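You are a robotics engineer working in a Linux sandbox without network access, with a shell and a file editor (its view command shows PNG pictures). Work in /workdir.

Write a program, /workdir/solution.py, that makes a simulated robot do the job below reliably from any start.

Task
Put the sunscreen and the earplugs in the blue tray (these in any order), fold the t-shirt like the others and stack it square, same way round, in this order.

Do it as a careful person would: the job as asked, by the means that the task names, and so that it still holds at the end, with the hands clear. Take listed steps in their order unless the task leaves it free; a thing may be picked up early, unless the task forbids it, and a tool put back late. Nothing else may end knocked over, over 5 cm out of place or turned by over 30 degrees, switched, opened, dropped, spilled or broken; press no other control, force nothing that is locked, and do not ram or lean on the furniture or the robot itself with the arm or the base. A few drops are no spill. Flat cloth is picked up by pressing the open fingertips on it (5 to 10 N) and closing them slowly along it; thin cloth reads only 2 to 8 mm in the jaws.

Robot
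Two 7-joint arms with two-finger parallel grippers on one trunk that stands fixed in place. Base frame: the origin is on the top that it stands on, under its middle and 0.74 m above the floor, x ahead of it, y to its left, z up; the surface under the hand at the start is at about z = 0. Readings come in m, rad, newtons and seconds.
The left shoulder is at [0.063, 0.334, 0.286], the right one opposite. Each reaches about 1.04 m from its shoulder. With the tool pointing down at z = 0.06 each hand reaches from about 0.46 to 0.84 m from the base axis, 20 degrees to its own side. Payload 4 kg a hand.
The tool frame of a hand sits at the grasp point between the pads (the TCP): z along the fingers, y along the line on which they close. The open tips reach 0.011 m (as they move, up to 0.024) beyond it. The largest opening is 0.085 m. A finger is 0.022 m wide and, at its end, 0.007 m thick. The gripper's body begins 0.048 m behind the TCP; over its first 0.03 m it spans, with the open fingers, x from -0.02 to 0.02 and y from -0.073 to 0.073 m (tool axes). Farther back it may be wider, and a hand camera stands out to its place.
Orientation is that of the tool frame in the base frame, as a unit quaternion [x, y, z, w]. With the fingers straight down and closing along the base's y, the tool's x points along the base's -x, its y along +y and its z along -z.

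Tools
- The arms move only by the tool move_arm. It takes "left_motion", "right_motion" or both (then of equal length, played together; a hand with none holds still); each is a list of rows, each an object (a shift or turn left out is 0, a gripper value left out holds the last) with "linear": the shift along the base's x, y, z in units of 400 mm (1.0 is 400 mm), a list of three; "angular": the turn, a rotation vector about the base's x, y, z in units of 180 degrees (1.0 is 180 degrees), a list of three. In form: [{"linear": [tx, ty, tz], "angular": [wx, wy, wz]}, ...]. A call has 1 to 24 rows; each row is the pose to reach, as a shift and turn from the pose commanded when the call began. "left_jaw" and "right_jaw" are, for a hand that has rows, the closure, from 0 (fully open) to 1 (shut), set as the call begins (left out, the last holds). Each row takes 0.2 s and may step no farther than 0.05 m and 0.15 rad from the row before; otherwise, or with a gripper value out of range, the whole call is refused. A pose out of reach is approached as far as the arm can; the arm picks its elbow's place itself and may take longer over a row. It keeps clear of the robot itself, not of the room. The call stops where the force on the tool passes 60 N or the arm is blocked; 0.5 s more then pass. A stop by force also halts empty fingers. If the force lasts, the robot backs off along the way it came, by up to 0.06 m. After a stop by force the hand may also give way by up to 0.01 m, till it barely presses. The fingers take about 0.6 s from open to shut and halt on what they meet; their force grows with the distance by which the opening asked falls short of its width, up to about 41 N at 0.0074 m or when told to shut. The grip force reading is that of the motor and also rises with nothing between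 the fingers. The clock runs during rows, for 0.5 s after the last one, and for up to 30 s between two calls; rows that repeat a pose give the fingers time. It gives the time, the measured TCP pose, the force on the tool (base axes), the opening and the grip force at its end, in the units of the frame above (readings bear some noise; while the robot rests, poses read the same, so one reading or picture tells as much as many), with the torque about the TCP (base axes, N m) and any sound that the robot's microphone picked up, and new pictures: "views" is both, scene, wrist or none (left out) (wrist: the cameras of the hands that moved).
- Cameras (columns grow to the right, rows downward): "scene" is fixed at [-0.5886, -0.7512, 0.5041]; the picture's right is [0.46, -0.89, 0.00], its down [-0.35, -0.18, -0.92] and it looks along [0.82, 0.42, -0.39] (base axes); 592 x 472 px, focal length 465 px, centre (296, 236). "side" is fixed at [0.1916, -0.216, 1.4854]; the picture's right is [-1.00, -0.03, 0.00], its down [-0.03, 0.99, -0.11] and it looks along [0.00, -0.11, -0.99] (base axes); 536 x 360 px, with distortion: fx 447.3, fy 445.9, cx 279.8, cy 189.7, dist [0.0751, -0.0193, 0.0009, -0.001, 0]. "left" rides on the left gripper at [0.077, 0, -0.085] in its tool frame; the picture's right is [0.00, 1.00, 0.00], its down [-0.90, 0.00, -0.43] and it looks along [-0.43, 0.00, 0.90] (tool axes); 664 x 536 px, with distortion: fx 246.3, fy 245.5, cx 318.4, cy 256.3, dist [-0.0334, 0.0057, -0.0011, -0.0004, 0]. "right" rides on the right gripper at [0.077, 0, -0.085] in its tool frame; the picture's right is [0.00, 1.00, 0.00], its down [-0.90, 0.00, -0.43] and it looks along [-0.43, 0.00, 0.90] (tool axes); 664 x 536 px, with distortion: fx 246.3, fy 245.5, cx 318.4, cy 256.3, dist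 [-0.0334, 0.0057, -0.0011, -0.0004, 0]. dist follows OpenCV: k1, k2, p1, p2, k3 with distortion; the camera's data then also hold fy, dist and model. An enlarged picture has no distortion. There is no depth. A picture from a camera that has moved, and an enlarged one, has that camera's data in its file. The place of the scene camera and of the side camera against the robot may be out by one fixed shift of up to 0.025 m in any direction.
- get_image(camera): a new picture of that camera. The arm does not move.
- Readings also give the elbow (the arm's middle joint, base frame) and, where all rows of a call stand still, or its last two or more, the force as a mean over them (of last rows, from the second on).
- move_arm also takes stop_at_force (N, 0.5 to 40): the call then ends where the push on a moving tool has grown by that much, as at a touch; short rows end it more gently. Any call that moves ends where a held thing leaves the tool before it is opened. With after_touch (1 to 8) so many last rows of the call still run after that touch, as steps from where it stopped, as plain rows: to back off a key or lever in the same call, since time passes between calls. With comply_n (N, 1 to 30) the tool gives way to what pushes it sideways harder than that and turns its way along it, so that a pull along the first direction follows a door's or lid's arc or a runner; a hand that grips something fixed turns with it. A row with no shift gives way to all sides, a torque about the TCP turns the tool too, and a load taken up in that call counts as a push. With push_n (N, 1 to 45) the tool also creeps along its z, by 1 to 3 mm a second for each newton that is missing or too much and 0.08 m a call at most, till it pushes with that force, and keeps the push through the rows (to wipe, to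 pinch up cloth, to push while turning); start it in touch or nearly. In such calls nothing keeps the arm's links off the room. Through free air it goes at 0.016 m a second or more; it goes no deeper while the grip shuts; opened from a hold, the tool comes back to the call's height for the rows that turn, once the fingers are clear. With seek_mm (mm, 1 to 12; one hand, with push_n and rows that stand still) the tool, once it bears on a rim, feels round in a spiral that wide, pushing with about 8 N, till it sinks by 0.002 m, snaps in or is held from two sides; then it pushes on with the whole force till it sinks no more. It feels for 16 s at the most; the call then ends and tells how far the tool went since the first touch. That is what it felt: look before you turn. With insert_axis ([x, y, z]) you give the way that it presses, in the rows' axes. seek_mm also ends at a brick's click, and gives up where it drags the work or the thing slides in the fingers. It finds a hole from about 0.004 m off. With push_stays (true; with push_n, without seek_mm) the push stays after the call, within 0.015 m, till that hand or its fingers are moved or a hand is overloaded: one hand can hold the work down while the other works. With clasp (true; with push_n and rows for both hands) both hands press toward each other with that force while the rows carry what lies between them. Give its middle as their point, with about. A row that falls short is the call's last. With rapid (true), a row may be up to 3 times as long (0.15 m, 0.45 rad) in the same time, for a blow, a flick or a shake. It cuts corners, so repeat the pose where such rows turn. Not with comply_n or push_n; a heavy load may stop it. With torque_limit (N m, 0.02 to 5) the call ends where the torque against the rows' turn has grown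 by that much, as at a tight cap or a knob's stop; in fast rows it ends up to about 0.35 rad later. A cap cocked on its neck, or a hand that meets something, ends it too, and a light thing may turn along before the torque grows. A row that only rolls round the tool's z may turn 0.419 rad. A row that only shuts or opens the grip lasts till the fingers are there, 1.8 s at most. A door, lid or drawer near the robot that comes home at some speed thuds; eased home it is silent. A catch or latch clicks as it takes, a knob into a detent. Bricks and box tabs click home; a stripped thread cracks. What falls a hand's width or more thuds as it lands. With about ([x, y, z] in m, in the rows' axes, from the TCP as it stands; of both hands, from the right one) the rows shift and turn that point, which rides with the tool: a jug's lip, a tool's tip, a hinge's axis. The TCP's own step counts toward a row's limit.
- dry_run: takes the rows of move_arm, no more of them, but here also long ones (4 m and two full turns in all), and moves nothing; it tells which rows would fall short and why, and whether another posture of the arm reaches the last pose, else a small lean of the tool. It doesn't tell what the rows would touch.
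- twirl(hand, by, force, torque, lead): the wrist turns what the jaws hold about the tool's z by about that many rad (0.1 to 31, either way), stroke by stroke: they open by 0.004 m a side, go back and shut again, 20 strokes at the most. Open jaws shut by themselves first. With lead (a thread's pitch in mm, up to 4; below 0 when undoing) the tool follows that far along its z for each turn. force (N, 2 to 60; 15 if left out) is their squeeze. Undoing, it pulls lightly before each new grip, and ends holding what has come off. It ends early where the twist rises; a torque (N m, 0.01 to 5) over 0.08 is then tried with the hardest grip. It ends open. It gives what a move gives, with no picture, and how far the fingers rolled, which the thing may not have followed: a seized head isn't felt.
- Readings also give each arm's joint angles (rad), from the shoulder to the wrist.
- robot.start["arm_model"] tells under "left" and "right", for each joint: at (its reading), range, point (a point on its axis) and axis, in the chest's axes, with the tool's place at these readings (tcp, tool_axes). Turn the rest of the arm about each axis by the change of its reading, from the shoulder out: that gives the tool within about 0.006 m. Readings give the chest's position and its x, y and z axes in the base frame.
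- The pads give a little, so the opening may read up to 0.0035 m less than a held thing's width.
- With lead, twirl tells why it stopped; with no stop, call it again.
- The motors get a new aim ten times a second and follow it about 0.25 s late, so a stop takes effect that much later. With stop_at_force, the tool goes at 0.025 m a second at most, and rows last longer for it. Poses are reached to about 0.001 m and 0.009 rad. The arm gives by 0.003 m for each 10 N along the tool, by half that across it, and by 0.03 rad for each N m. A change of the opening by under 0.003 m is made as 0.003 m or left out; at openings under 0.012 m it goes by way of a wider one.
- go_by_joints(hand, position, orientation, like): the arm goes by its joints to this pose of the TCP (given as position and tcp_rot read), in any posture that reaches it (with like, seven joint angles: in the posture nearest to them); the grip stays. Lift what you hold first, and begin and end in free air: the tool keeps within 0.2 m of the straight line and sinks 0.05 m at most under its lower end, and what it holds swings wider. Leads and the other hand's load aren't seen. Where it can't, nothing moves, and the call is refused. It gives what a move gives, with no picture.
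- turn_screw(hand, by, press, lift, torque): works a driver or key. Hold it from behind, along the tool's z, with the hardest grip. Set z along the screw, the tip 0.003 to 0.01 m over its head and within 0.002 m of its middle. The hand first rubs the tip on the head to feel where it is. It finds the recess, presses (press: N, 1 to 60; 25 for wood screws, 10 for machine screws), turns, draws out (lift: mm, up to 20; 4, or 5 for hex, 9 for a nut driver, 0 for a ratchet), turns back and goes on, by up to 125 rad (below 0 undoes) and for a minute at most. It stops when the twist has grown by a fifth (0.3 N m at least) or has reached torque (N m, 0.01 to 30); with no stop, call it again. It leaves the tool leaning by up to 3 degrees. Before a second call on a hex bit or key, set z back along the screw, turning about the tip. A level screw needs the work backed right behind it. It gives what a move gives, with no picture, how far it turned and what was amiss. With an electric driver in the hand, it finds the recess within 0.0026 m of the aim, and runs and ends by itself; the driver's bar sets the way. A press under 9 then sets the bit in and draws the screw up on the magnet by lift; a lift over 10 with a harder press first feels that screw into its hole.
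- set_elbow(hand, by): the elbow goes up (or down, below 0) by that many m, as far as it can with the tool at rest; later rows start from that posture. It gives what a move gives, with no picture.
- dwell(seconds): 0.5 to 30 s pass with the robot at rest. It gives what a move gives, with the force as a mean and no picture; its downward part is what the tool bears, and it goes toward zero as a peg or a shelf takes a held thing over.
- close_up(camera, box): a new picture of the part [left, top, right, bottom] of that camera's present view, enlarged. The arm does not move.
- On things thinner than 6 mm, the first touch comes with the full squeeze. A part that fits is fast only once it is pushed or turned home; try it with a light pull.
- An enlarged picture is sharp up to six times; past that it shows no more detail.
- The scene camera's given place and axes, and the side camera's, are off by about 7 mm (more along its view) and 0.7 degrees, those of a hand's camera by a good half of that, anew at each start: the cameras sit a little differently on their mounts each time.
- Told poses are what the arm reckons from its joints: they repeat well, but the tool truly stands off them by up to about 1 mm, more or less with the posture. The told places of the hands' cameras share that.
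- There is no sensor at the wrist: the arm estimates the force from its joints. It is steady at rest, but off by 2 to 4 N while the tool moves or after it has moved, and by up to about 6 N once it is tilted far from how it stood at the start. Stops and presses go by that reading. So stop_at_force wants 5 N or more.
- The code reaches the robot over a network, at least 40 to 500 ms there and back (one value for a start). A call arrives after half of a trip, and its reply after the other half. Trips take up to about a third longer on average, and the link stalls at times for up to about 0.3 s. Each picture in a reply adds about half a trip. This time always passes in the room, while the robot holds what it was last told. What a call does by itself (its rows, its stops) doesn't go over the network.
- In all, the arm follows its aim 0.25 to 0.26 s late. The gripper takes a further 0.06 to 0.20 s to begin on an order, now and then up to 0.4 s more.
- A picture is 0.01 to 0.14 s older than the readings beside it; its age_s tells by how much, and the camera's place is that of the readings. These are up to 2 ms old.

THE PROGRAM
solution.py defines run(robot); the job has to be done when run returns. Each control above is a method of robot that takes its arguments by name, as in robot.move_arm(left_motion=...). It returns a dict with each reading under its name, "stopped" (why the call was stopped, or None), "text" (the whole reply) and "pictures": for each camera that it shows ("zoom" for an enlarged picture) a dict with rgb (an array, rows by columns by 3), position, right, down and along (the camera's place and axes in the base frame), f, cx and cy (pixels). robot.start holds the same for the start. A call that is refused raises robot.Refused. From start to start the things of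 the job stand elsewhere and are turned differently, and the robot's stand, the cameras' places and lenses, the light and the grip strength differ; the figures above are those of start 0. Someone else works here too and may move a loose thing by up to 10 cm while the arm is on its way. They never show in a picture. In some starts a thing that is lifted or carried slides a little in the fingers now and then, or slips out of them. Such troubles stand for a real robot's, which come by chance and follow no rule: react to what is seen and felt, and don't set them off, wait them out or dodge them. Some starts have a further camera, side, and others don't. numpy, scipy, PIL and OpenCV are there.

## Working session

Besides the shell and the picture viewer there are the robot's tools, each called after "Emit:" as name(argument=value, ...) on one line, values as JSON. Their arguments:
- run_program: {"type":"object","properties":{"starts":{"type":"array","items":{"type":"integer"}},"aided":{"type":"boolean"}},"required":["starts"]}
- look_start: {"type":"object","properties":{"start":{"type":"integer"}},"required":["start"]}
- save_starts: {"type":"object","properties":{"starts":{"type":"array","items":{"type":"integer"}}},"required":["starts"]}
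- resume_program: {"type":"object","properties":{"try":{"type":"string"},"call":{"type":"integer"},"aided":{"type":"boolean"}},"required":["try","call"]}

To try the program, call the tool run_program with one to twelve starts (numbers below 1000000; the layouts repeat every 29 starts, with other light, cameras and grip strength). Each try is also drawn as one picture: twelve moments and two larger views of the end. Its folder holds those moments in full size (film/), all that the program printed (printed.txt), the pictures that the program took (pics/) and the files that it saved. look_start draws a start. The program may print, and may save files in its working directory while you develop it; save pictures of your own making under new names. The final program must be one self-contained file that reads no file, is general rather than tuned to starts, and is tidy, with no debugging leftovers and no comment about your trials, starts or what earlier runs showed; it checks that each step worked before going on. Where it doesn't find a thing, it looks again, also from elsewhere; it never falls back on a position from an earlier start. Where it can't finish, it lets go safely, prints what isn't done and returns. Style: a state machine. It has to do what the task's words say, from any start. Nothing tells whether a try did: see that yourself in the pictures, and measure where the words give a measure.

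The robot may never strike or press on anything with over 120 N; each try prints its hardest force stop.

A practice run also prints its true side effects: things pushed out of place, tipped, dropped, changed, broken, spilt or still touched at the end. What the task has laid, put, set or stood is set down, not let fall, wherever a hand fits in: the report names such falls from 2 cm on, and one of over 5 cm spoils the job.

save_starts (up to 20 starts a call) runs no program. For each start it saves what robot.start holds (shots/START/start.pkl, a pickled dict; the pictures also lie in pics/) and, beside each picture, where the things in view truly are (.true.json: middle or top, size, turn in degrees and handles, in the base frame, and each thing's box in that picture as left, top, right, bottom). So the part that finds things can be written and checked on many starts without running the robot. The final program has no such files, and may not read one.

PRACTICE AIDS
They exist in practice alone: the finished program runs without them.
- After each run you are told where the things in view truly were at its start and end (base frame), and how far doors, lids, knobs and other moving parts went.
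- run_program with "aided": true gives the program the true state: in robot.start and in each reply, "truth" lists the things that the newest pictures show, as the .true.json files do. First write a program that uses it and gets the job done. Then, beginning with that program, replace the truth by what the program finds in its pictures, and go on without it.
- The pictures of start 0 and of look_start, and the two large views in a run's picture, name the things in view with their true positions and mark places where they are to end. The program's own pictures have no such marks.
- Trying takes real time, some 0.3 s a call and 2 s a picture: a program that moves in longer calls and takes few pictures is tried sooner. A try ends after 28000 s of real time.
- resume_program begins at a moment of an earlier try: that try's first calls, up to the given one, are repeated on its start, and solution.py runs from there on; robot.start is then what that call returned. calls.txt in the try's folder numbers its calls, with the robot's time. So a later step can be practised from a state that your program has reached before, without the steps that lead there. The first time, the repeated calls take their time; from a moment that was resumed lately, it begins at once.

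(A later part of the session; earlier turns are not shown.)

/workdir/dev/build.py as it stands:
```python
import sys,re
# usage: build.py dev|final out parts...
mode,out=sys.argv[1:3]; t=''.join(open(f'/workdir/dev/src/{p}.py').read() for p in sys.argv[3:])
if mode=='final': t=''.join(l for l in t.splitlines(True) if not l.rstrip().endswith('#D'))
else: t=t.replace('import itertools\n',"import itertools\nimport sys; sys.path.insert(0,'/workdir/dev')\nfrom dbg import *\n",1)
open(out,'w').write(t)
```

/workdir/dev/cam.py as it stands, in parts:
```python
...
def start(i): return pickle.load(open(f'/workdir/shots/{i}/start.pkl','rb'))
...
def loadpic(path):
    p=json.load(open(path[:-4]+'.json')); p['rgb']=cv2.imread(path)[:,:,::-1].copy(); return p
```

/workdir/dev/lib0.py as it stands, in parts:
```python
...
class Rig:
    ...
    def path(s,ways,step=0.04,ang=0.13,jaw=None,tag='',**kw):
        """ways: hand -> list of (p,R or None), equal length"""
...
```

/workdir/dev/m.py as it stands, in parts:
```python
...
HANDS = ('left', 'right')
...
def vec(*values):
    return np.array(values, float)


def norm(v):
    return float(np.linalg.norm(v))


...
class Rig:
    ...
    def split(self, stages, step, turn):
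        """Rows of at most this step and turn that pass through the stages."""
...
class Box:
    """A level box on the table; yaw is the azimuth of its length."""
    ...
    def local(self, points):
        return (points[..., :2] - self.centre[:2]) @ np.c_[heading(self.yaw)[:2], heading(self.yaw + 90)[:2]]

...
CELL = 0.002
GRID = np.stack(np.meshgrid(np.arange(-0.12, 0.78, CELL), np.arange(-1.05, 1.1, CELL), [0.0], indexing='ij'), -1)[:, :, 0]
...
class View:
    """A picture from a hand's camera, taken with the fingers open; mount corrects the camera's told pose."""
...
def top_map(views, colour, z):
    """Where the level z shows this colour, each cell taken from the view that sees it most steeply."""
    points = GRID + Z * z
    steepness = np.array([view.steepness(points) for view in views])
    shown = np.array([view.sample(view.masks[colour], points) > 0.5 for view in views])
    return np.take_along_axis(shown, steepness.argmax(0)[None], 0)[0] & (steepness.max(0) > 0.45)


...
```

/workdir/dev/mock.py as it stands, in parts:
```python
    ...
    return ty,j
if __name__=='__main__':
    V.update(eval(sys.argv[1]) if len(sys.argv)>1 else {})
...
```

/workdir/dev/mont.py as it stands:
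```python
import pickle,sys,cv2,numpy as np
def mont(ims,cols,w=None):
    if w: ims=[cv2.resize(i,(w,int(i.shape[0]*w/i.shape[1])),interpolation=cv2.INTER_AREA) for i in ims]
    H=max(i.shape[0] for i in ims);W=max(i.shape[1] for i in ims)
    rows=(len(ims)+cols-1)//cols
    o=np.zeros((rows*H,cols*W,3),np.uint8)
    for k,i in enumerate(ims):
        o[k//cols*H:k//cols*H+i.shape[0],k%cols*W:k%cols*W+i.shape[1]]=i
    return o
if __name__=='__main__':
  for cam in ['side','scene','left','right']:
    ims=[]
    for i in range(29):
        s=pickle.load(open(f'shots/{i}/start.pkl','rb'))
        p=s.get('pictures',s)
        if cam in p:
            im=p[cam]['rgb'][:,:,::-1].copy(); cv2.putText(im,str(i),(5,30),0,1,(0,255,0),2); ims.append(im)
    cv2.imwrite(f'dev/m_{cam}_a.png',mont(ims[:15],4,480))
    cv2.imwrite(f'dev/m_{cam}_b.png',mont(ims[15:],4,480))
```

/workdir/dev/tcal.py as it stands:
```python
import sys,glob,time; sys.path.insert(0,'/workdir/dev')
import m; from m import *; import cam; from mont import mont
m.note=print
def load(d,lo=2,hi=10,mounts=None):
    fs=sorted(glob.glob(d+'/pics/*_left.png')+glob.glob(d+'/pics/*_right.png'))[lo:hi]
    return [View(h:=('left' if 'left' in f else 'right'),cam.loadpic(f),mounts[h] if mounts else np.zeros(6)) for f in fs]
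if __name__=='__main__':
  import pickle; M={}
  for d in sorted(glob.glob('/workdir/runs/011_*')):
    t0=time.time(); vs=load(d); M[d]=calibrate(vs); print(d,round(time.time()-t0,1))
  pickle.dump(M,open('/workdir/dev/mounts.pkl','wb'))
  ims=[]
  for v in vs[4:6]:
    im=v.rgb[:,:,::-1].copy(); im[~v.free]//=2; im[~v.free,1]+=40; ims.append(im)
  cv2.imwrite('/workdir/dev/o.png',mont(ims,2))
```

View /workdir/dev/o.png

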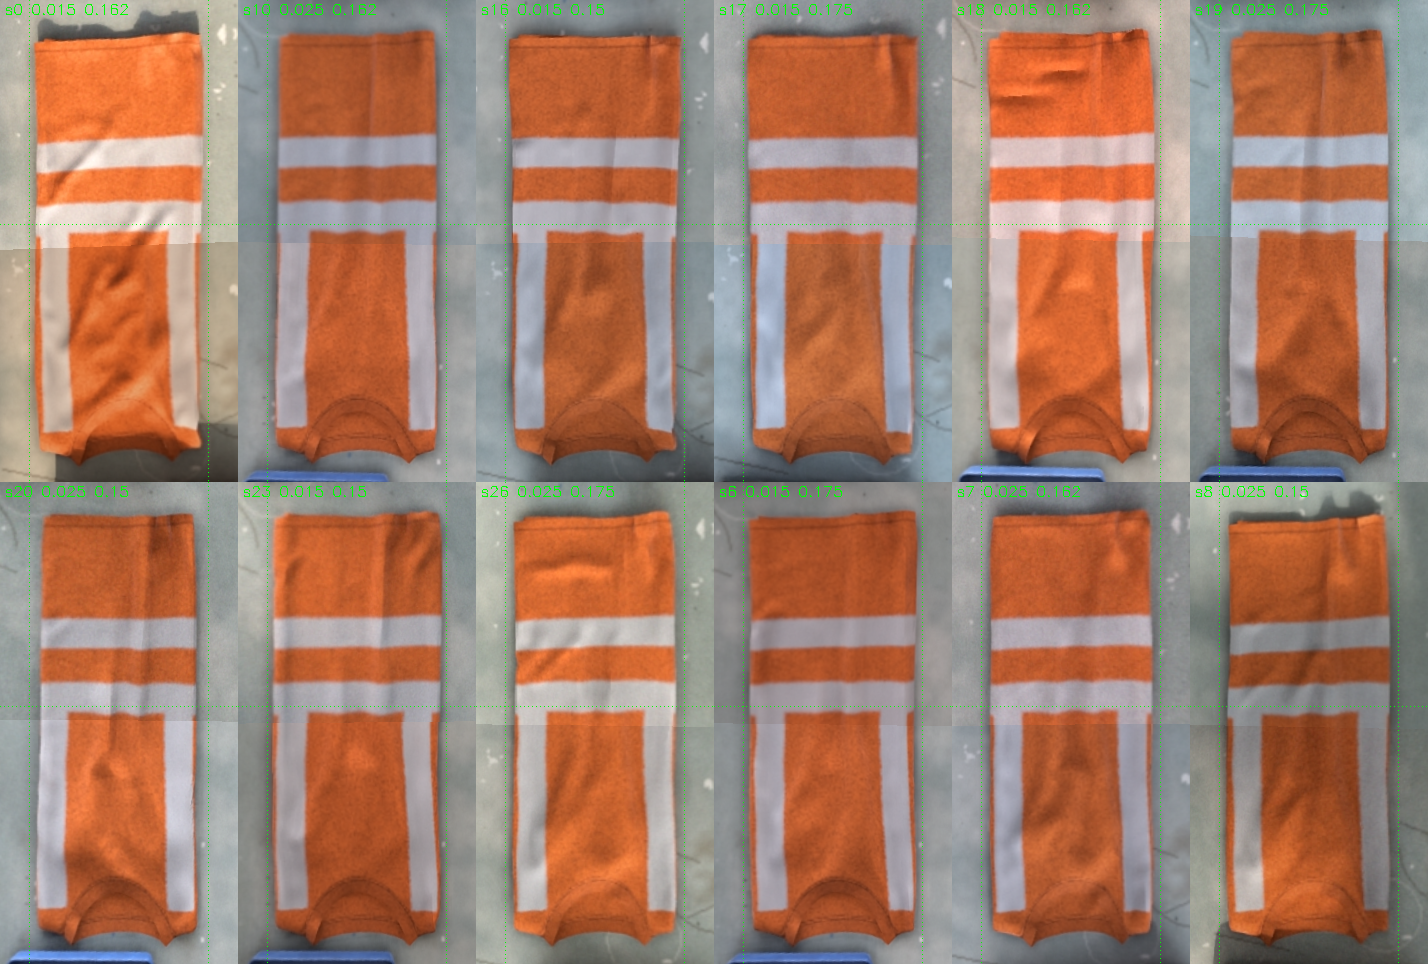

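```bash
cd /workdir/dev && ls ../runs/018_start0 ../runs/018_start0/pics | head -80; cat tc.py st.py sp.py; python - <<'E'
import pickle
d=pickle.load(open('/workdir/runs/018_start0/stack1.pkl','rb'))
for k,v in d['all'].items(): print(k,v)
E
```

```text
../runs/018_start0:
calls.txt
film
film.png
log.txt
pics
printed.txt
side1.png
solution.py
stack1.pkl

../runs/018_start0/pics:
000_left.json
000_left.png
000_right.json
000_right.png
000_scene.json
000_scene.png
000_side.json
000_side.png
006_left.json
006_left.png
007_right.json
007_right.png
010_left.json
010_left.png
011_right.json
011_right.png
013_left.json
013_left.png
014_right.json
014_right.png
017_left.json
017_left.png
018_right.json
018_right.png
023_left.json
023_left.png
024_right.json
024_right.png
027_left.json
027_left.png
028_right.json
028_right.png
057_left.json
057_left.png
058_right.json
058_right.png
060_left.json
060_left.png
063_left.json
063_left.png
065_left.json
065_left.png
070_left.json
070_left.png
071_right.json
071_right.png
105_left.json
105_left.png
107_left.json
107_left.png
109_left.json
109_left.png
110_zoom.json
110_zoom.png
114_zoom.json
114_zoom.png
import pickle,glob,re,sys,numpy as np
for f in sorted(glob.glob(f'/workdir/runs/{sys.argv[1]}_*/stack'+__import__('os').environ.get('K','1')+'.pkl')):
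    D=pickle.load(open(f,'rb')); T=D['truth']
    if not T: continue
    T=T.get('things',T) if isinstance(T,dict) else T
    s=[t for t in T if t['name']=='orange t-shirt'][0]; P=[t for t in T if t['name'].startswith('folded') and t['centre'][2]>0.02]
    c,y=(np.array(P[0]['centre']),P[0]['yaw']-90) if P else (D['pile'][0]-[0.004,0,0],D['pile'][1])
    a=np.radians(y); R=np.array([[np.cos(a),-np.sin(a)],[np.sin(a),np.cos(a)]])
    L=lambda p:' '.join('(%4d,%4d)'%tuple(q) for q in np.round((np.atleast_2d(p)[:,:2]-c[:2])@R*1000))
    t=open(f.rsplit('/',1)[0]+'/printed.txt').read(); sp=re.findall(r"'tag': '([^']*)'",t) or re.findall(r"'span': ([\d.]+)",t)
    print(f.split('/')[-2][9:].ljust(4),f[-5],sp[0] if sp else '','' if P else '~','corners',L(s['corners']),'top',s['top_z'],'neck',L(s['neck']),'hem',L(s['own_corners'][:2]),'open',s['lies_open'])
import sys,glob,pickle,re; sys.path.insert(0,'/workdir/dev')
import m; from m import *; from mont import mont
# usage: st.py run cols res [starts]   : stacks in the pile's frame, pile outline (green), +2.5 cm (red)
run,cols,res=sys.argv[1],int(sys.argv[2]),float(sys.argv[3]); ims=[]
fs=sorted(glob.glob(f'/workdir/runs/{run}_start*/stack'+__import__('os').environ.get('K','1')+'.pkl'))
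for f in fs:
    s=re.findall(r'start(\d+)',f)[0]
    if len(sys.argv)>4 and s not in sys.argv[4:]: continue
    D=pickle.load(open(f,'rb')); v=View('left',D['pic'],D['mount']); p=Box(*D['pile'])
    a=np.arange(0.235,-0.235,-res); b=np.arange(0.19,-0.19,-res)
    P=p.point(a[:,None,None],b[None,:,None],0.047)
    im=cv2.remap(v.rgb[:,:,::-1].copy(),v.project(P),None,cv2.INTER_LINEAR)
    px=lambda al,ac:(int((0.19-ac)/res),int((0.235-al)/res))
    for sa in (1,-1):
        for sb in (1,-1):
            c=px(sa*p.length/2,sb*p.width/2)
            cv2.line(im,c,px(sa*(p.length/2-0.03),sb*p.width/2),(0,255,0),1); cv2.line(im,c,px(sa*p.length/2,sb*(p.width/2-0.03)),(0,255,0),1)
    t=open(f.rsplit('/',1)[0]+'/printed.txt').read(); sp=re.findall(r"'tag': '([^']*)'",t) or re.findall(r"'span': ([\d.]+)",t)
    cv2.putText(im,f's{s} {f[-5]} {sp[0] if sp else ""}',(4,14),0,0.5,(0,255,0),1); ims.append(im)
cv2.imwrite('/workdir/dev/o.png',mont(ims,cols))
import sys,glob,pickle,re; sys.path.insert(0,'/workdir/dev')
import m; from m import *; from mont import mont; import cam
from tcal import load
m.note=lambda *a: None
# usage: sp.py run cols res [starts] : strips in their own frame
run,cols,res=sys.argv[1],int(sys.argv[2]),float(sys.argv[3]); ims=[]
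for d in sorted(glob.glob(f'/workdir/runs/{run}_start*')):
    s=re.findall(r'start(\d+)',d)[0]
    if len(sys.argv)>4 and s not in sys.argv[4:]: continue
    log=open(d+'/log.txt').read()
    if 'STATE check_strip' not in log: continue
    g=re.search(r'calibrate .*\] (\[.*\])',log); guess=np.array(eval(g.group(1)))
    mounts=dict(zip(HANDS,(guess*np.tile([0.004]*3+[0.007]*3,2)).reshape(2,6)))
    part=log[log.index('STATE check_strip'):]
    l=re.search(r'\| l (\[[^\]]*\]).*\| r (\[[^\]]*\])',part); P={h:vec(*eval(l.group(i+1))) for i,h in enumerate(HANDS)}
    b=re.search(r'strip Box\(centre=array\((\[[^\]]*\])\), yaw=([-\d.]+), length=([\d.]+).*edges ([-\d.]+) ([-\d.]+) tips (.*)',part)
    box=Box(vec(*eval(b.group(1))),float(b.group(2)),float(b.group(3)),0,0); tips=eval(b.group(6)) or [-0.345,0]
    vs=[]
    for h in HANDS:
        c=[(norm(vec(*p['position'])-P[h]-vec(0.077,0,0.085)),i,p) for i,p in enumerate(cam.loadpic(f) for f in sorted(glob.glob(d+f'/pics/*_{h}.png')))]
        c=[x for x in c if x[0]<min(y[0] for y in c)+0.002]
        vs.append(View(h,c[0][2],mounts[h]))
    a=np.arange(0.74,-0.03,-res); bb=np.arange(0.19,-0.19,-res)
    sl,of=float(b.group(4)),float(b.group(5)); box=Box(box.point(tips[0],of+sl*tips[0]),box.yaw+np.degrees(sl),0,0,0); Q=box.point(a[:,None,None],bb[None,:,None],0.005)
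    st=np.array([v.steepness(Q) for v in vs]); I=np.array([cv2.remap(v.rgb[:,:,::-1].copy(),v.project(Q),None,cv2.INTER_LINEAR) for v in vs])
    im=np.ascontiguousarray(np.take_along_axis(I,st.argmax(0)[None,:,:,None],0)[0])
    for sb in (1,-1): x=int((0.19-sb*0.143)/res); im[::4,x]=(0,255,0)
    im[int((0.74-0.38)/res),::4]=(0,255,0)
    t=open(d+'/printed.txt').read(); sp=re.findall(r"'tag': '([^']*)'",t)
    cv2.putText(im,f's{s} {sp[0] if sp else ""}',(4,14),0,0.5,(0,255,0),1); ims.append(im)
cv2.imwrite('/workdir/dev/o.png',mont(ims,cols))
sunscreen {'name': 'sunscreen', 'centre': [0.085, -0.174, 0.056], 'size': [0.042, 0.042, 0.112], 'yaw': 50.0, 'tilt': 0, 'foot_top_z': [0.0, 0.112]}
earplugs {'name': 'earplugs', 'centre': [0.081, -0.612, 0.023], 'size': [0.051, 0.051, 0.046], 'yaw': 139.0, 'tilt': 0, 'foot_top_z': [0.0, 0.046]}
orange t-shirt {'name': 'orange t-shirt', 'centre': [0.383, 0.303, 0.05], 'corners': [[0.198, 0.445, 0.05], [0.225, 0.145, 0.028], [0.554, 0.19, 0.058], [0.536, 0.452, 0.052]], 'top_z': 0.078, 'own_corners': [[0.265, 0.238, 0.041], [0.276, 0.349, 0.049], [0.279, 0.316, 0.04], [0.275, 0.282, 0.048]], 'lies_open': 0.31, 'neck': [0.201, 0.273, 0.041]}
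blue tray {'name': 'blue tray', 'centre': [0.44, -0.73, 0.02], 'size': [0.17, 0.22, 0.04], 'yaw': 90.0, 'tilt': 0, 'foot_top_z': [0.0, 0.04]}
folded orange t-shirt {'name': 'folded orange t-shirt', 'centre': [0.37, 0.314, 0.01], 'size': [0.286, 0.372, 0.02], 'yaw': 90.0, 'tilt': 0, 'foot_top_z': [0.0, 0.02]}
padlock {'name': 'padlock', 'centre': [0.08, -0.47, 0.008], 'size': [0.04, 0.062, 0.015], 'yaw': -93.0, 'tilt': 0, 'foot_top_z': [0.0, 0.015]}
```

```bash
cd /workdir/dev && python - <<'E'
import cv2,glob,re
from mont import mont
ims=[]
for f in sorted(glob.glob('/workdir/runs/018_*/side1.png')):
    im=cv2.imread(f); im=cv2.resize(im,(480,int(480*im.shape[0]/im.shape[1])),interpolation=cv2.INTER_AREA)
    cv2.putText(im,re.findall(r'start(\d+)',f)[0],(4,14),0,0.5,(0,255,0),1); ims.append(im)
cv2.imwrite('o.png',mont(ims,3)); print(len(ims))
E
```

```text
12
```

View /workdir/dev/o.png

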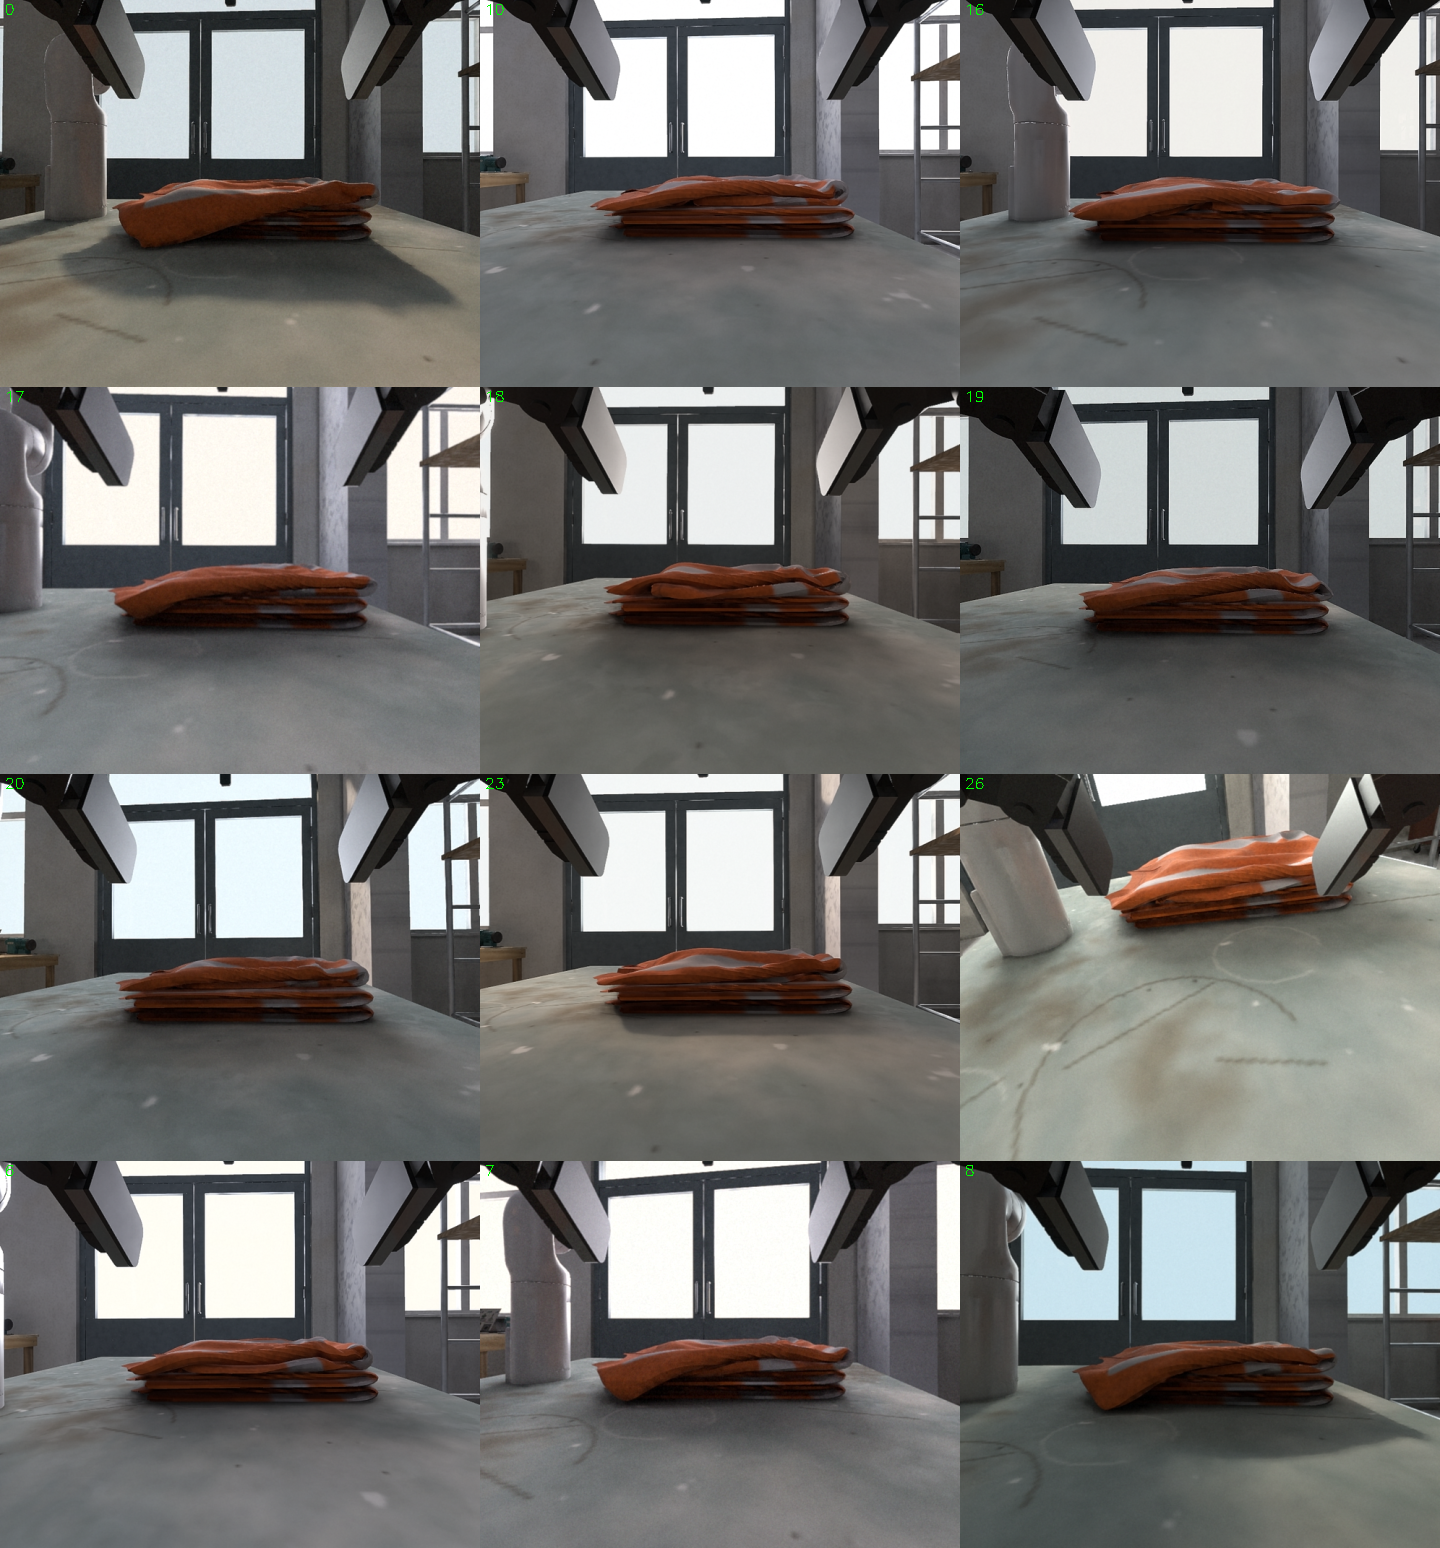

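```bash
cd /workdir/dev && cat > tz.py <<'E'
import pickle,glob,re,sys,numpy as np,os
# per stack: lateral place and height of the two shoulder corners and fold corners, neck
for run in sys.argv[1:]:
  rows=[]
  for f in sorted(glob.glob(f'/workdir/runs/{run}_*/stack'+os.environ.get('K','1')+'.pkl')):
    D=pickle.load(open(f,'rb')); T=D['truth']
    if not T: continue
    T=T.get('things',T) if isinstance(T,dict) else T
    s=[t for t in T if t['name']=='orange t-shirt'][0]; P=[t for t in T if t['name'].startswith('folded') and t['centre'][2]>0.02]
    c,y=(np.array(P[0]['centre']),P[0]['yaw']-90) if P else (D['pile'][0]-[0.004,0,0],D['pile'][1])
    a=np.radians(y); R=np.array([[np.cos(a),-np.sin(a)],[np.sin(a),np.cos(a)]])
    L=lambda p:np.round(np.c_[(np.atleast_2d(p)[:,:2]-c[:2])@R,np.atleast_2d(p)[:,2]]*1000).astype(int)
    C=L(np.array(s['corners'])); q=lambda sx,sy:C[np.argmax(C[:,0]*sx+C[:,1]*sy)]
    t=open(f.rsplit('/',1)[0]+'/printed.txt').read(); sp=re.findall(r"'tag': '([^']*)'",t)
    ty='B' if D['all']['blue tray']['centre'][1]<-0.55 else 'A'
    pin=re.findall(r'pinch (\w)\w+ [\d.]+ ([\d.]+)',t)[-2:]; n=L(np.array(s['neck']))[0]
    l,r,fl,fr=q(-1,1),q(-1,-1),q(1,1),q(1,-1)
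    rows.append(f"{ty} {sp[0] if sp else '':14s} s{f.split('/')[-2][9:]:4s} shL {l[1]:4d} z{l[2]:3d} shR {r[1]:4d} z{r[2]:3d} | fold {fl[1]:4d} {fr[1]:4d} x {fl[0]} {fr[0]} | neck {n[0]:4d} {n[1]:4d} | top {s['top_z']*1000:.0f} open {s['lies_open']:.2f} "+' '.join(a+b for a,b in pin))
  print(run); print('\n'.join(sorted(rows)))
E
python tz.py 018 017; ls ../runs/018_start8/film
```

```text
018
A 0.015 0.15     s23   shL  153 z 34 shR -137 z 40 | fold  133 -125 x 182 167 | neck -170   -2 | top 83 open 0.29 r7.7 l8.3
A 0.015 0.162    s18   shL  165 z 23 shR -130 z 46 | fold  120 -129 x 188 171 | neck -161   11 | top 81 open 0.30 r7.2 l7.6
A 0.015 0.175    s6    shL  150 z 46 shR -142 z 47 | fold  126 -137 x 182 159 | neck -161    1 | top 80 open 0.29 r7.5 l6.9
A 0.025 0.15     s20   shL  166 z 26 shR -137 z 41 | fold  137 -116 x 182 170 | neck -169   22 | top 78 open 0.29 r8.0 l6.5
A 0.025 0.162    s10   shL  169 z 30 shR -148 z 40 | fold  135 -109 x 174 174 | neck -179   -3 | top 76 open 0.31 r6.9 l7.1
A 0.025 0.175    s19   shL  162 z 31 shR -151 z 46 | fold  132 -124 x 190 180 | neck -158    4 | top 79 open 0.30 r7.6 l8.0
B 0.015 0.15     s16   shL  132 z 40 shR -163 z 41 | fold  133 -135 x 171 173 | neck -167  -24 | top 73 open 0.29 l7.5 r6.4
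B 0.015 0.162    s0    shL  143 z 50 shR -158 z 28 | fold  138 -124 x 175 184 | neck -166  -29 | top 78 open 0.31 l7.9 r7.9
B 0.015 0.175    s17   shL  152 z 47 shR -163 z 36 | fold  146 -125 x 175 187 | neck -165   -8 | top 74 open 0.31 l8.5 r6.4
B 0.025 0.15     s8    shL  143 z 44 shR -145 z 31 | fold  140 -117 x 172 179 | neck -166  -26 | top 76 open 0.30 l6.7 r6.7
B 0.025 0.162    s7    shL  162 z 42 shR -150 z 27 | fold  126 -139 x 174 178 | neck -163  -11 | top 75 open 0.31 l7.6 r8.0
B 0.025 0.175    s26   shL  177 z 35 shR -151 z 46 | fold  132 -131 x 178 181 | neck -164   -6 | top 74 open 0.31 l6.8 r8.4
017
A 0.02 0 0.048   s10   shL  163 z 28 shR -136 z 41 | fold  134 -124 x 173 167 | neck -173   -5 | top 77 open 0.30 r6.9 l6.9
A 0.02 0 0.06    s18   shL  134 z 45 shR -132 z 48 | fold  134 -115 x 187 173 | neck -159   -2 | top 81 open 0.29 r7.6 l8.0
A 0.02 0.007 0.06 s23   shL  155 z 50 shR -128 z 38 | fold  130 -134 x 178 158 | neck -182   -2 | top 82 open 0.30 r8.0 l7.7
A 0.032 0 0.048  s19   shL  158 z 35 shR -136 z 48 | fold  150 -110 x 180 166 | neck -170   36 | top 75 open 0.30 r8.4 l8.0
A 0.032 0 0.06   s6    shL  168 z 19 shR -129 z 41 | fold  129 -123 x 165 157 | neck -173   40 | top 80 open 0.30 r6.9 l7.2
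A 0.032 0.007 0.06 s20   shL  170 z 16 shR -123 z 46 | fold  140 -121 x 183 163 | neck -165   31 | top 80 open 0.29 r6.5 l8.0
B 0.02 0 0.048   s0    shL  148 z 46 shR -133 z 49 | fold  126 -140 x 180 173 | neck -171   -9 | top 79 open 0.30 l6.8 r4.7
B 0.02 0 0.06    s16   shL  124 z 57 shR -129 z 51 | fold  146 -128 x 166 192 | neck -165    3 | top 84 open 0.29 l7.2 r7.5
B 0.02 0.007 0.06 s8    shL  147 z 44 shR -145 z 41 | fold  145 -117 x 174 174 | neck -160   12 | top 80 open 0.29 l7.7 r7.2
B 0.032 0 0.048  s26   shL  138 z 46 shR -142 z 48 | fold  133 -126 x 179 172 | neck -164   25 | top 79 open 0.30 l7.2 r5.1
B 0.032 0 0.06   s7    shL  140 z 45 shR -141 z 41 | fold  139 -111 x 179 193 | neck -158    4 | top 76 open 0.30 l7.2 r7.6
B 0.032 0.007 0.06 s17   shL  125 z 45 shR -149 z 42 | fold  149 -115 x 177 180 | neck -159    3 | top 77 open 0.29 l7.1 r8.0
00_0s.png
01_15s.png
02_45s.png
03_59s.png
04_70s.png
05_83s.png
06_104s.png
07_119s.png
08_134s.png
09_151s.png
10_182s.png
11_198s.png
```

View /workdir/runs/018_start8/film.png

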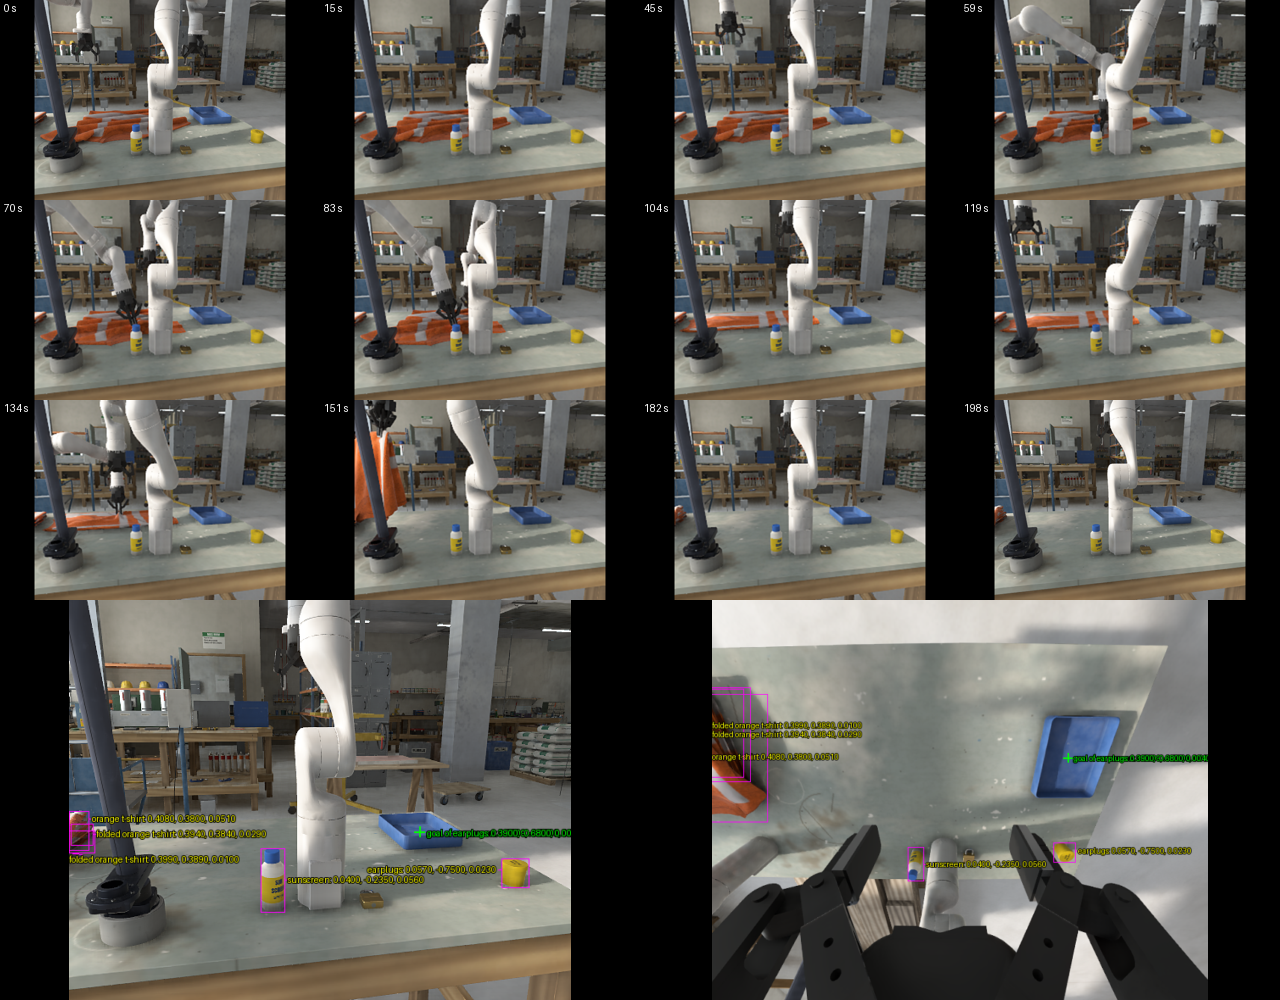

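```bash
cd /workdir/dev && python - <<'E'
import cv2,glob,re,numpy as np
from mont import mont
ims=[]
for f in sorted(glob.glob('/workdir/runs/01[78]_*/film/*.png')):
    im=cv2.imread(f); h=cv2.cvtColor(im,cv2.COLOR_BGR2HSV); m=((h[...,0]<12)&(h[...,1]>150)&(h[...,2]>70)).astype(np.uint8)
    n,l,st,c=cv2.connectedComponentsWithStats(cv2.morphologyEx(m,cv2.MORPH_CLOSE,np.ones((25,9),np.uint8)))
    if n<2: continue
    k=1+st[1:,4].argmax(); x,y,w,hh,a=st[k]
    t=int(re.findall(r'_(\d+)s',f)[0])
    if hh>95 and a>3000 and w<170 and t>125:
        x0=int(np.clip(x+w/2-90,0,im.shape[1]-180)); y0=int(np.clip(y+hh/2-130,0,im.shape[0]-250))
        o=cv2.resize(im[y0:y0+250,x0:x0+180],None,fx=1.5,fy=1.5,interpolation=cv2.INTER_CUBIC)
        cv2.putText(o,f.split('/')[3][1:]+f' {t}',(4,14),0,0.5,(0,255,0),1); ims.append(o)
print(len(ims)); cv2.imwrite('o.png',mont(ims[:15],5))
E
```

```text
14
```

View /workdir/dev/o.png

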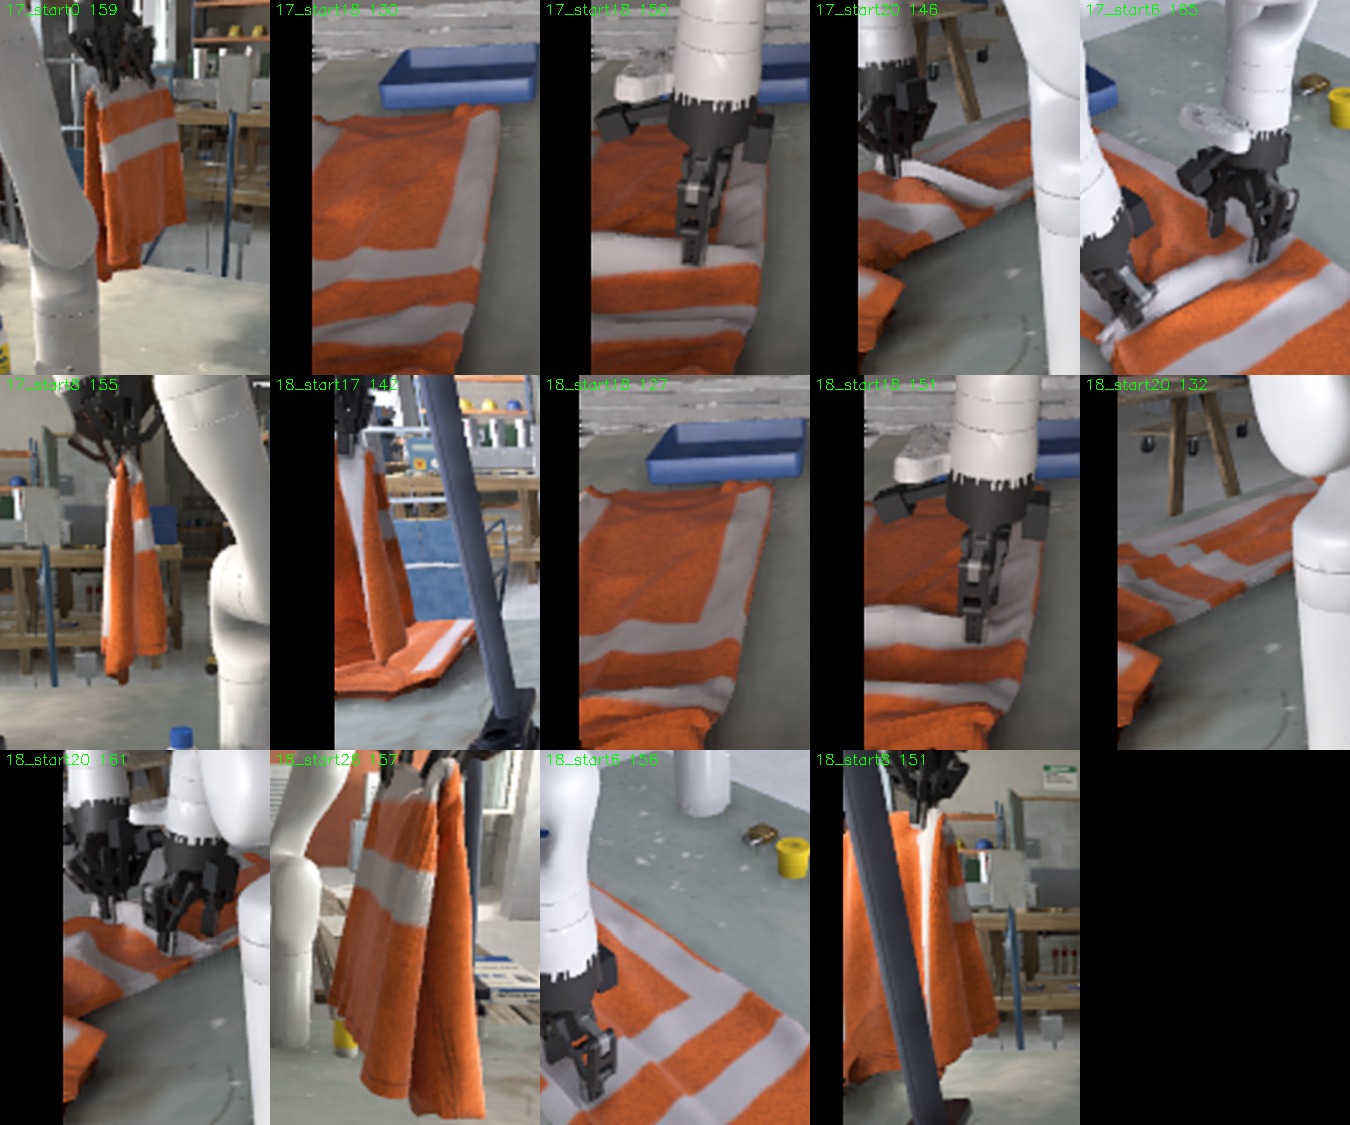

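```bash
cd /workdir/dev && cat > tw.py <<'E'
import sys,glob,pickle,re; sys.path.insert(0,'/workdir/dev')
import m; from m import *; import cam
m.note=lambda *a: None
# strip profile: width and midline (relative to collar tips' middle; + = shirt's left) at stations from the collar
def strip_of(d):
    log=open(d+'/log.txt').read()
    if 'STATE check_strip' not in log: return None
    g=re.search(r'calibrate .*\] (\[.*\])',log); guess=np.array(eval(g.group(1)))
    mounts=dict(zip(HANDS,(guess*np.tile([0.004]*3+[0.007]*3,2)).reshape(2,6)))
    part=log[log.index('STATE check_strip'):]
    l=re.search(r'\| l (\[[^\]]*\]).*\| r (\[[^\]]*\])',part); P={h:vec(*eval(l.group(i+1))) for i,h in enumerate(HANDS)}
    b=re.search(r'strip Box\(centre=array\((\[[^\]]*\])\), yaw=([-\d.]+), length=([\d.]+).*edges ([-\d.]+) ([-\d.]+) tips (.*)',part)
    box=Box(vec(*eval(b.group(1))),float(b.group(2)),float(b.group(3)),0,0); tips=eval(b.group(6))
    vs=[]
    for h in HANDS:
        c=[(norm(vec(*p['position'])-P[h]-vec(0.077,0,0.085)),i,p) for i,p in enumerate(cam.loadpic(f) for f in sorted(glob.glob(d+f'/pics/*_{h}.png')))]
        c=[x for x in c if x[0]<min(y[0] for y in c)+0.002]
        vs.append(View(h,c[0][2],mounts[h]))
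    pts=GRID[top_map(vs,'orange',0.004)]; al,ac=box.local(pts).T; k=(np.abs(al)<0.4)&(np.abs(ac)<0.19); al,ac=al[k],ac[k]
    t0=tips or [-0.345,np.nan]
    out=[]
    for s in (0.07,0.2,0.3,0.42,0.55,0.66):
        c=ac[np.abs(al-t0[0]-s)<0.008]; out.append((np.ptp(c)+CELL,(c.min()+c.max())/2) if len(c) else (np.nan,np.nan))
    return box,t0,np.array(out),float(b.group(4)),float(b.group(5))
if __name__=='__main__':
  for run in sys.argv[1:]:
    rows=[]
    for d in sorted(glob.glob(f'/workdir/runs/{run}_start*')):
        r=strip_of(d)
        if r is None: continue
        box,t0,o,sl,of=r; t=open(d+'/printed.txt').read(); sp=re.findall(r"'tag': '([^']*)'",t)
        S=np.array((0.07,0.2,0.3,0.42,0.55,0.66))+t0[0]
        rows.append(f"{'A' if box.yaw>0 else 'B'} {sp[0] if sp else '':16s} s{d.split('start')[1]:4s} w "+' '.join('%3.0f'%(x*1000) for x in o[:,0])+' | mid-fit '+' '.join('%3.0f'%(x*1000) for x in o[:,1]-of-sl*S)+' | collar-mid %3.0f'%((t0[1]-o[0,1])*1000)+' yaw %.1f'%(box.yaw+np.degrees(sl)))
    print(run); print('\n'.join(sorted(rows)))
E
python build.py dev m.py a_base b_see c_plan d_job; python tw.py 018 017; grep -h "'span'" ../runs/017_start0/printed.txt; grep -n "^V = " ../runs/017_start0/solution.py
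```

```text
018
A 0.015 0.15       s23   w 212 266 264 266 270 270 | mid-fit -27   3   4   1  -2   0 | collar-mid  21 yaw 90.2
A 0.015 0.162      s18   w 212 216 216 266 265 260 | mid-fit -23 -21 -21  -1  -1   3 | collar-mid  18 yaw 91.3
A 0.015 0.175      s6    w 220 266 260 264 264 268 | mid-fit  21   3   2   3  -1   0 | collar-mid -32 yaw 89.7
A 0.025 0.15       s20   w 208 160 208 248 246 240 | mid-fit -22   5 -20   1  -1   1 | collar-mid  21 yaw 90.5
A 0.025 0.162      s10   w 208 162 206 252 248 248 | mid-fit -24   1 -24   1  -2  -0 | collar-mid  18 yaw 91.2
A 0.025 0.175      s19   w 210 162 208 248 246 242 | mid-fit -23   2 -22  -1  -3   3 | collar-mid  19 yaw 90.5
B 0.015 0.15       s16   w 164 214 260 264 274 274 | mid-fit  -1  27   3   1  -1   2 | collar-mid  -6 yaw -89.7
B 0.015 0.162      s0    w 220 264 266 266 268 268 | mid-fit  20   4   2   0  -1   1 | collar-mid -30 yaw -90.9
B 0.015 0.175      s17   w 210 208 258 268 272 270 | mid-fit  23  28   2  -1   0   3 | collar-mid -29 yaw -89.8
B 0.025 0.15       s8    w 220 214 210 258 254 252 | mid-fit  22  25  28   0   0   4 | collar-mid -33 yaw -89.3
B 0.025 0.162      s7    w 210 212 256 260 256 254 | mid-fit  21  24   1  -1   2   1 | collar-mid -30 yaw -90.2
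B 0.025 0.175      s26   w 214 216 210 254 258 252 | mid-fit  22  25  26  -0  -0   3 | collar-mid -28 yaw -89.9
017
A 0.02 0 0.048     s10   w 207 215 215 267 277 277 | mid-fit -182 -168 -159 -125 -112 -92 | collar-mid  22 yaw 85.8
A 0.02 0 0.06      s18   w 216 218 222 272 278 274 | mid-fit -205 -183 -169 -128 -109 -93 | collar-mid  18 yaw 82.7
A 0.02 0.007 0.06  s23   w 215 217 221 271 269 269 | mid-fit -183 -168 -159 -123 -109 -93 | collar-mid  25 yaw 85.6
A 0.032 0 0.048    s19   w 166 212 217 256 266 271 | mid-fit -156 -162 -151 -122 -107 -92 | collar-mid   0 yaw 85.1
A 0.032 0 0.06     s6    w 209 216 217 260 265 269 | mid-fit -176 -161 -153 -122 -109 -88 | collar-mid  20 yaw 85.3
A 0.032 0.007 0.06 s20   w 164 209 213 258 267 270 | mid-fit -159 -162 -153 -120 -108 -88 | collar-mid  -4 yaw 84.9
B 0.02 0 0.048     s0    w 216 262 264 270 270 268 | mid-fit -151 -153 -139 -124 -109 -91 | collar-mid -30 yaw -97.6
B 0.02 0 0.06      s16   w 224 220 219 272 284 283 | mid-fit -184 -170 -160 -125 -111 -96 | collar-mid  28 yaw -95.1
B 0.02 0.007 0.06  s8    w 165 213 215 269 271 289 | mid-fit -154 -162 -156 -122 -113 -91 | collar-mid   2 yaw -94.3
B 0.032 0 0.048    s26   w 162 212 216 257 266 271 | mid-fit -136 -148 -143 -118 -106 -89 | collar-mid  -7 yaw -93.0
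B 0.032 0 0.06     s7    w 159 203 209 258 272 278 | mid-fit -160 -166 -155 -123 -107 -89 | collar-mid  -2 yaw -95.5
B 0.032 0.007 0.06 s17   w 163 163 213 267 277 277 | mid-fit -164 -145 -159 -125 -109 -95 | collar-mid  -1 yaw -95.4
791:V = dict(ns=0.02, nh=0.005, low=0.0, nop=0.06, span=0.155, stretch=0.012, cut=0.378, op=0.06, force=8, spread=12, start=0.025, hem=0.027, sh=0.026, sop=0.052, sforce=6, syaw=10, bx=0.32, items=1)  #D
```

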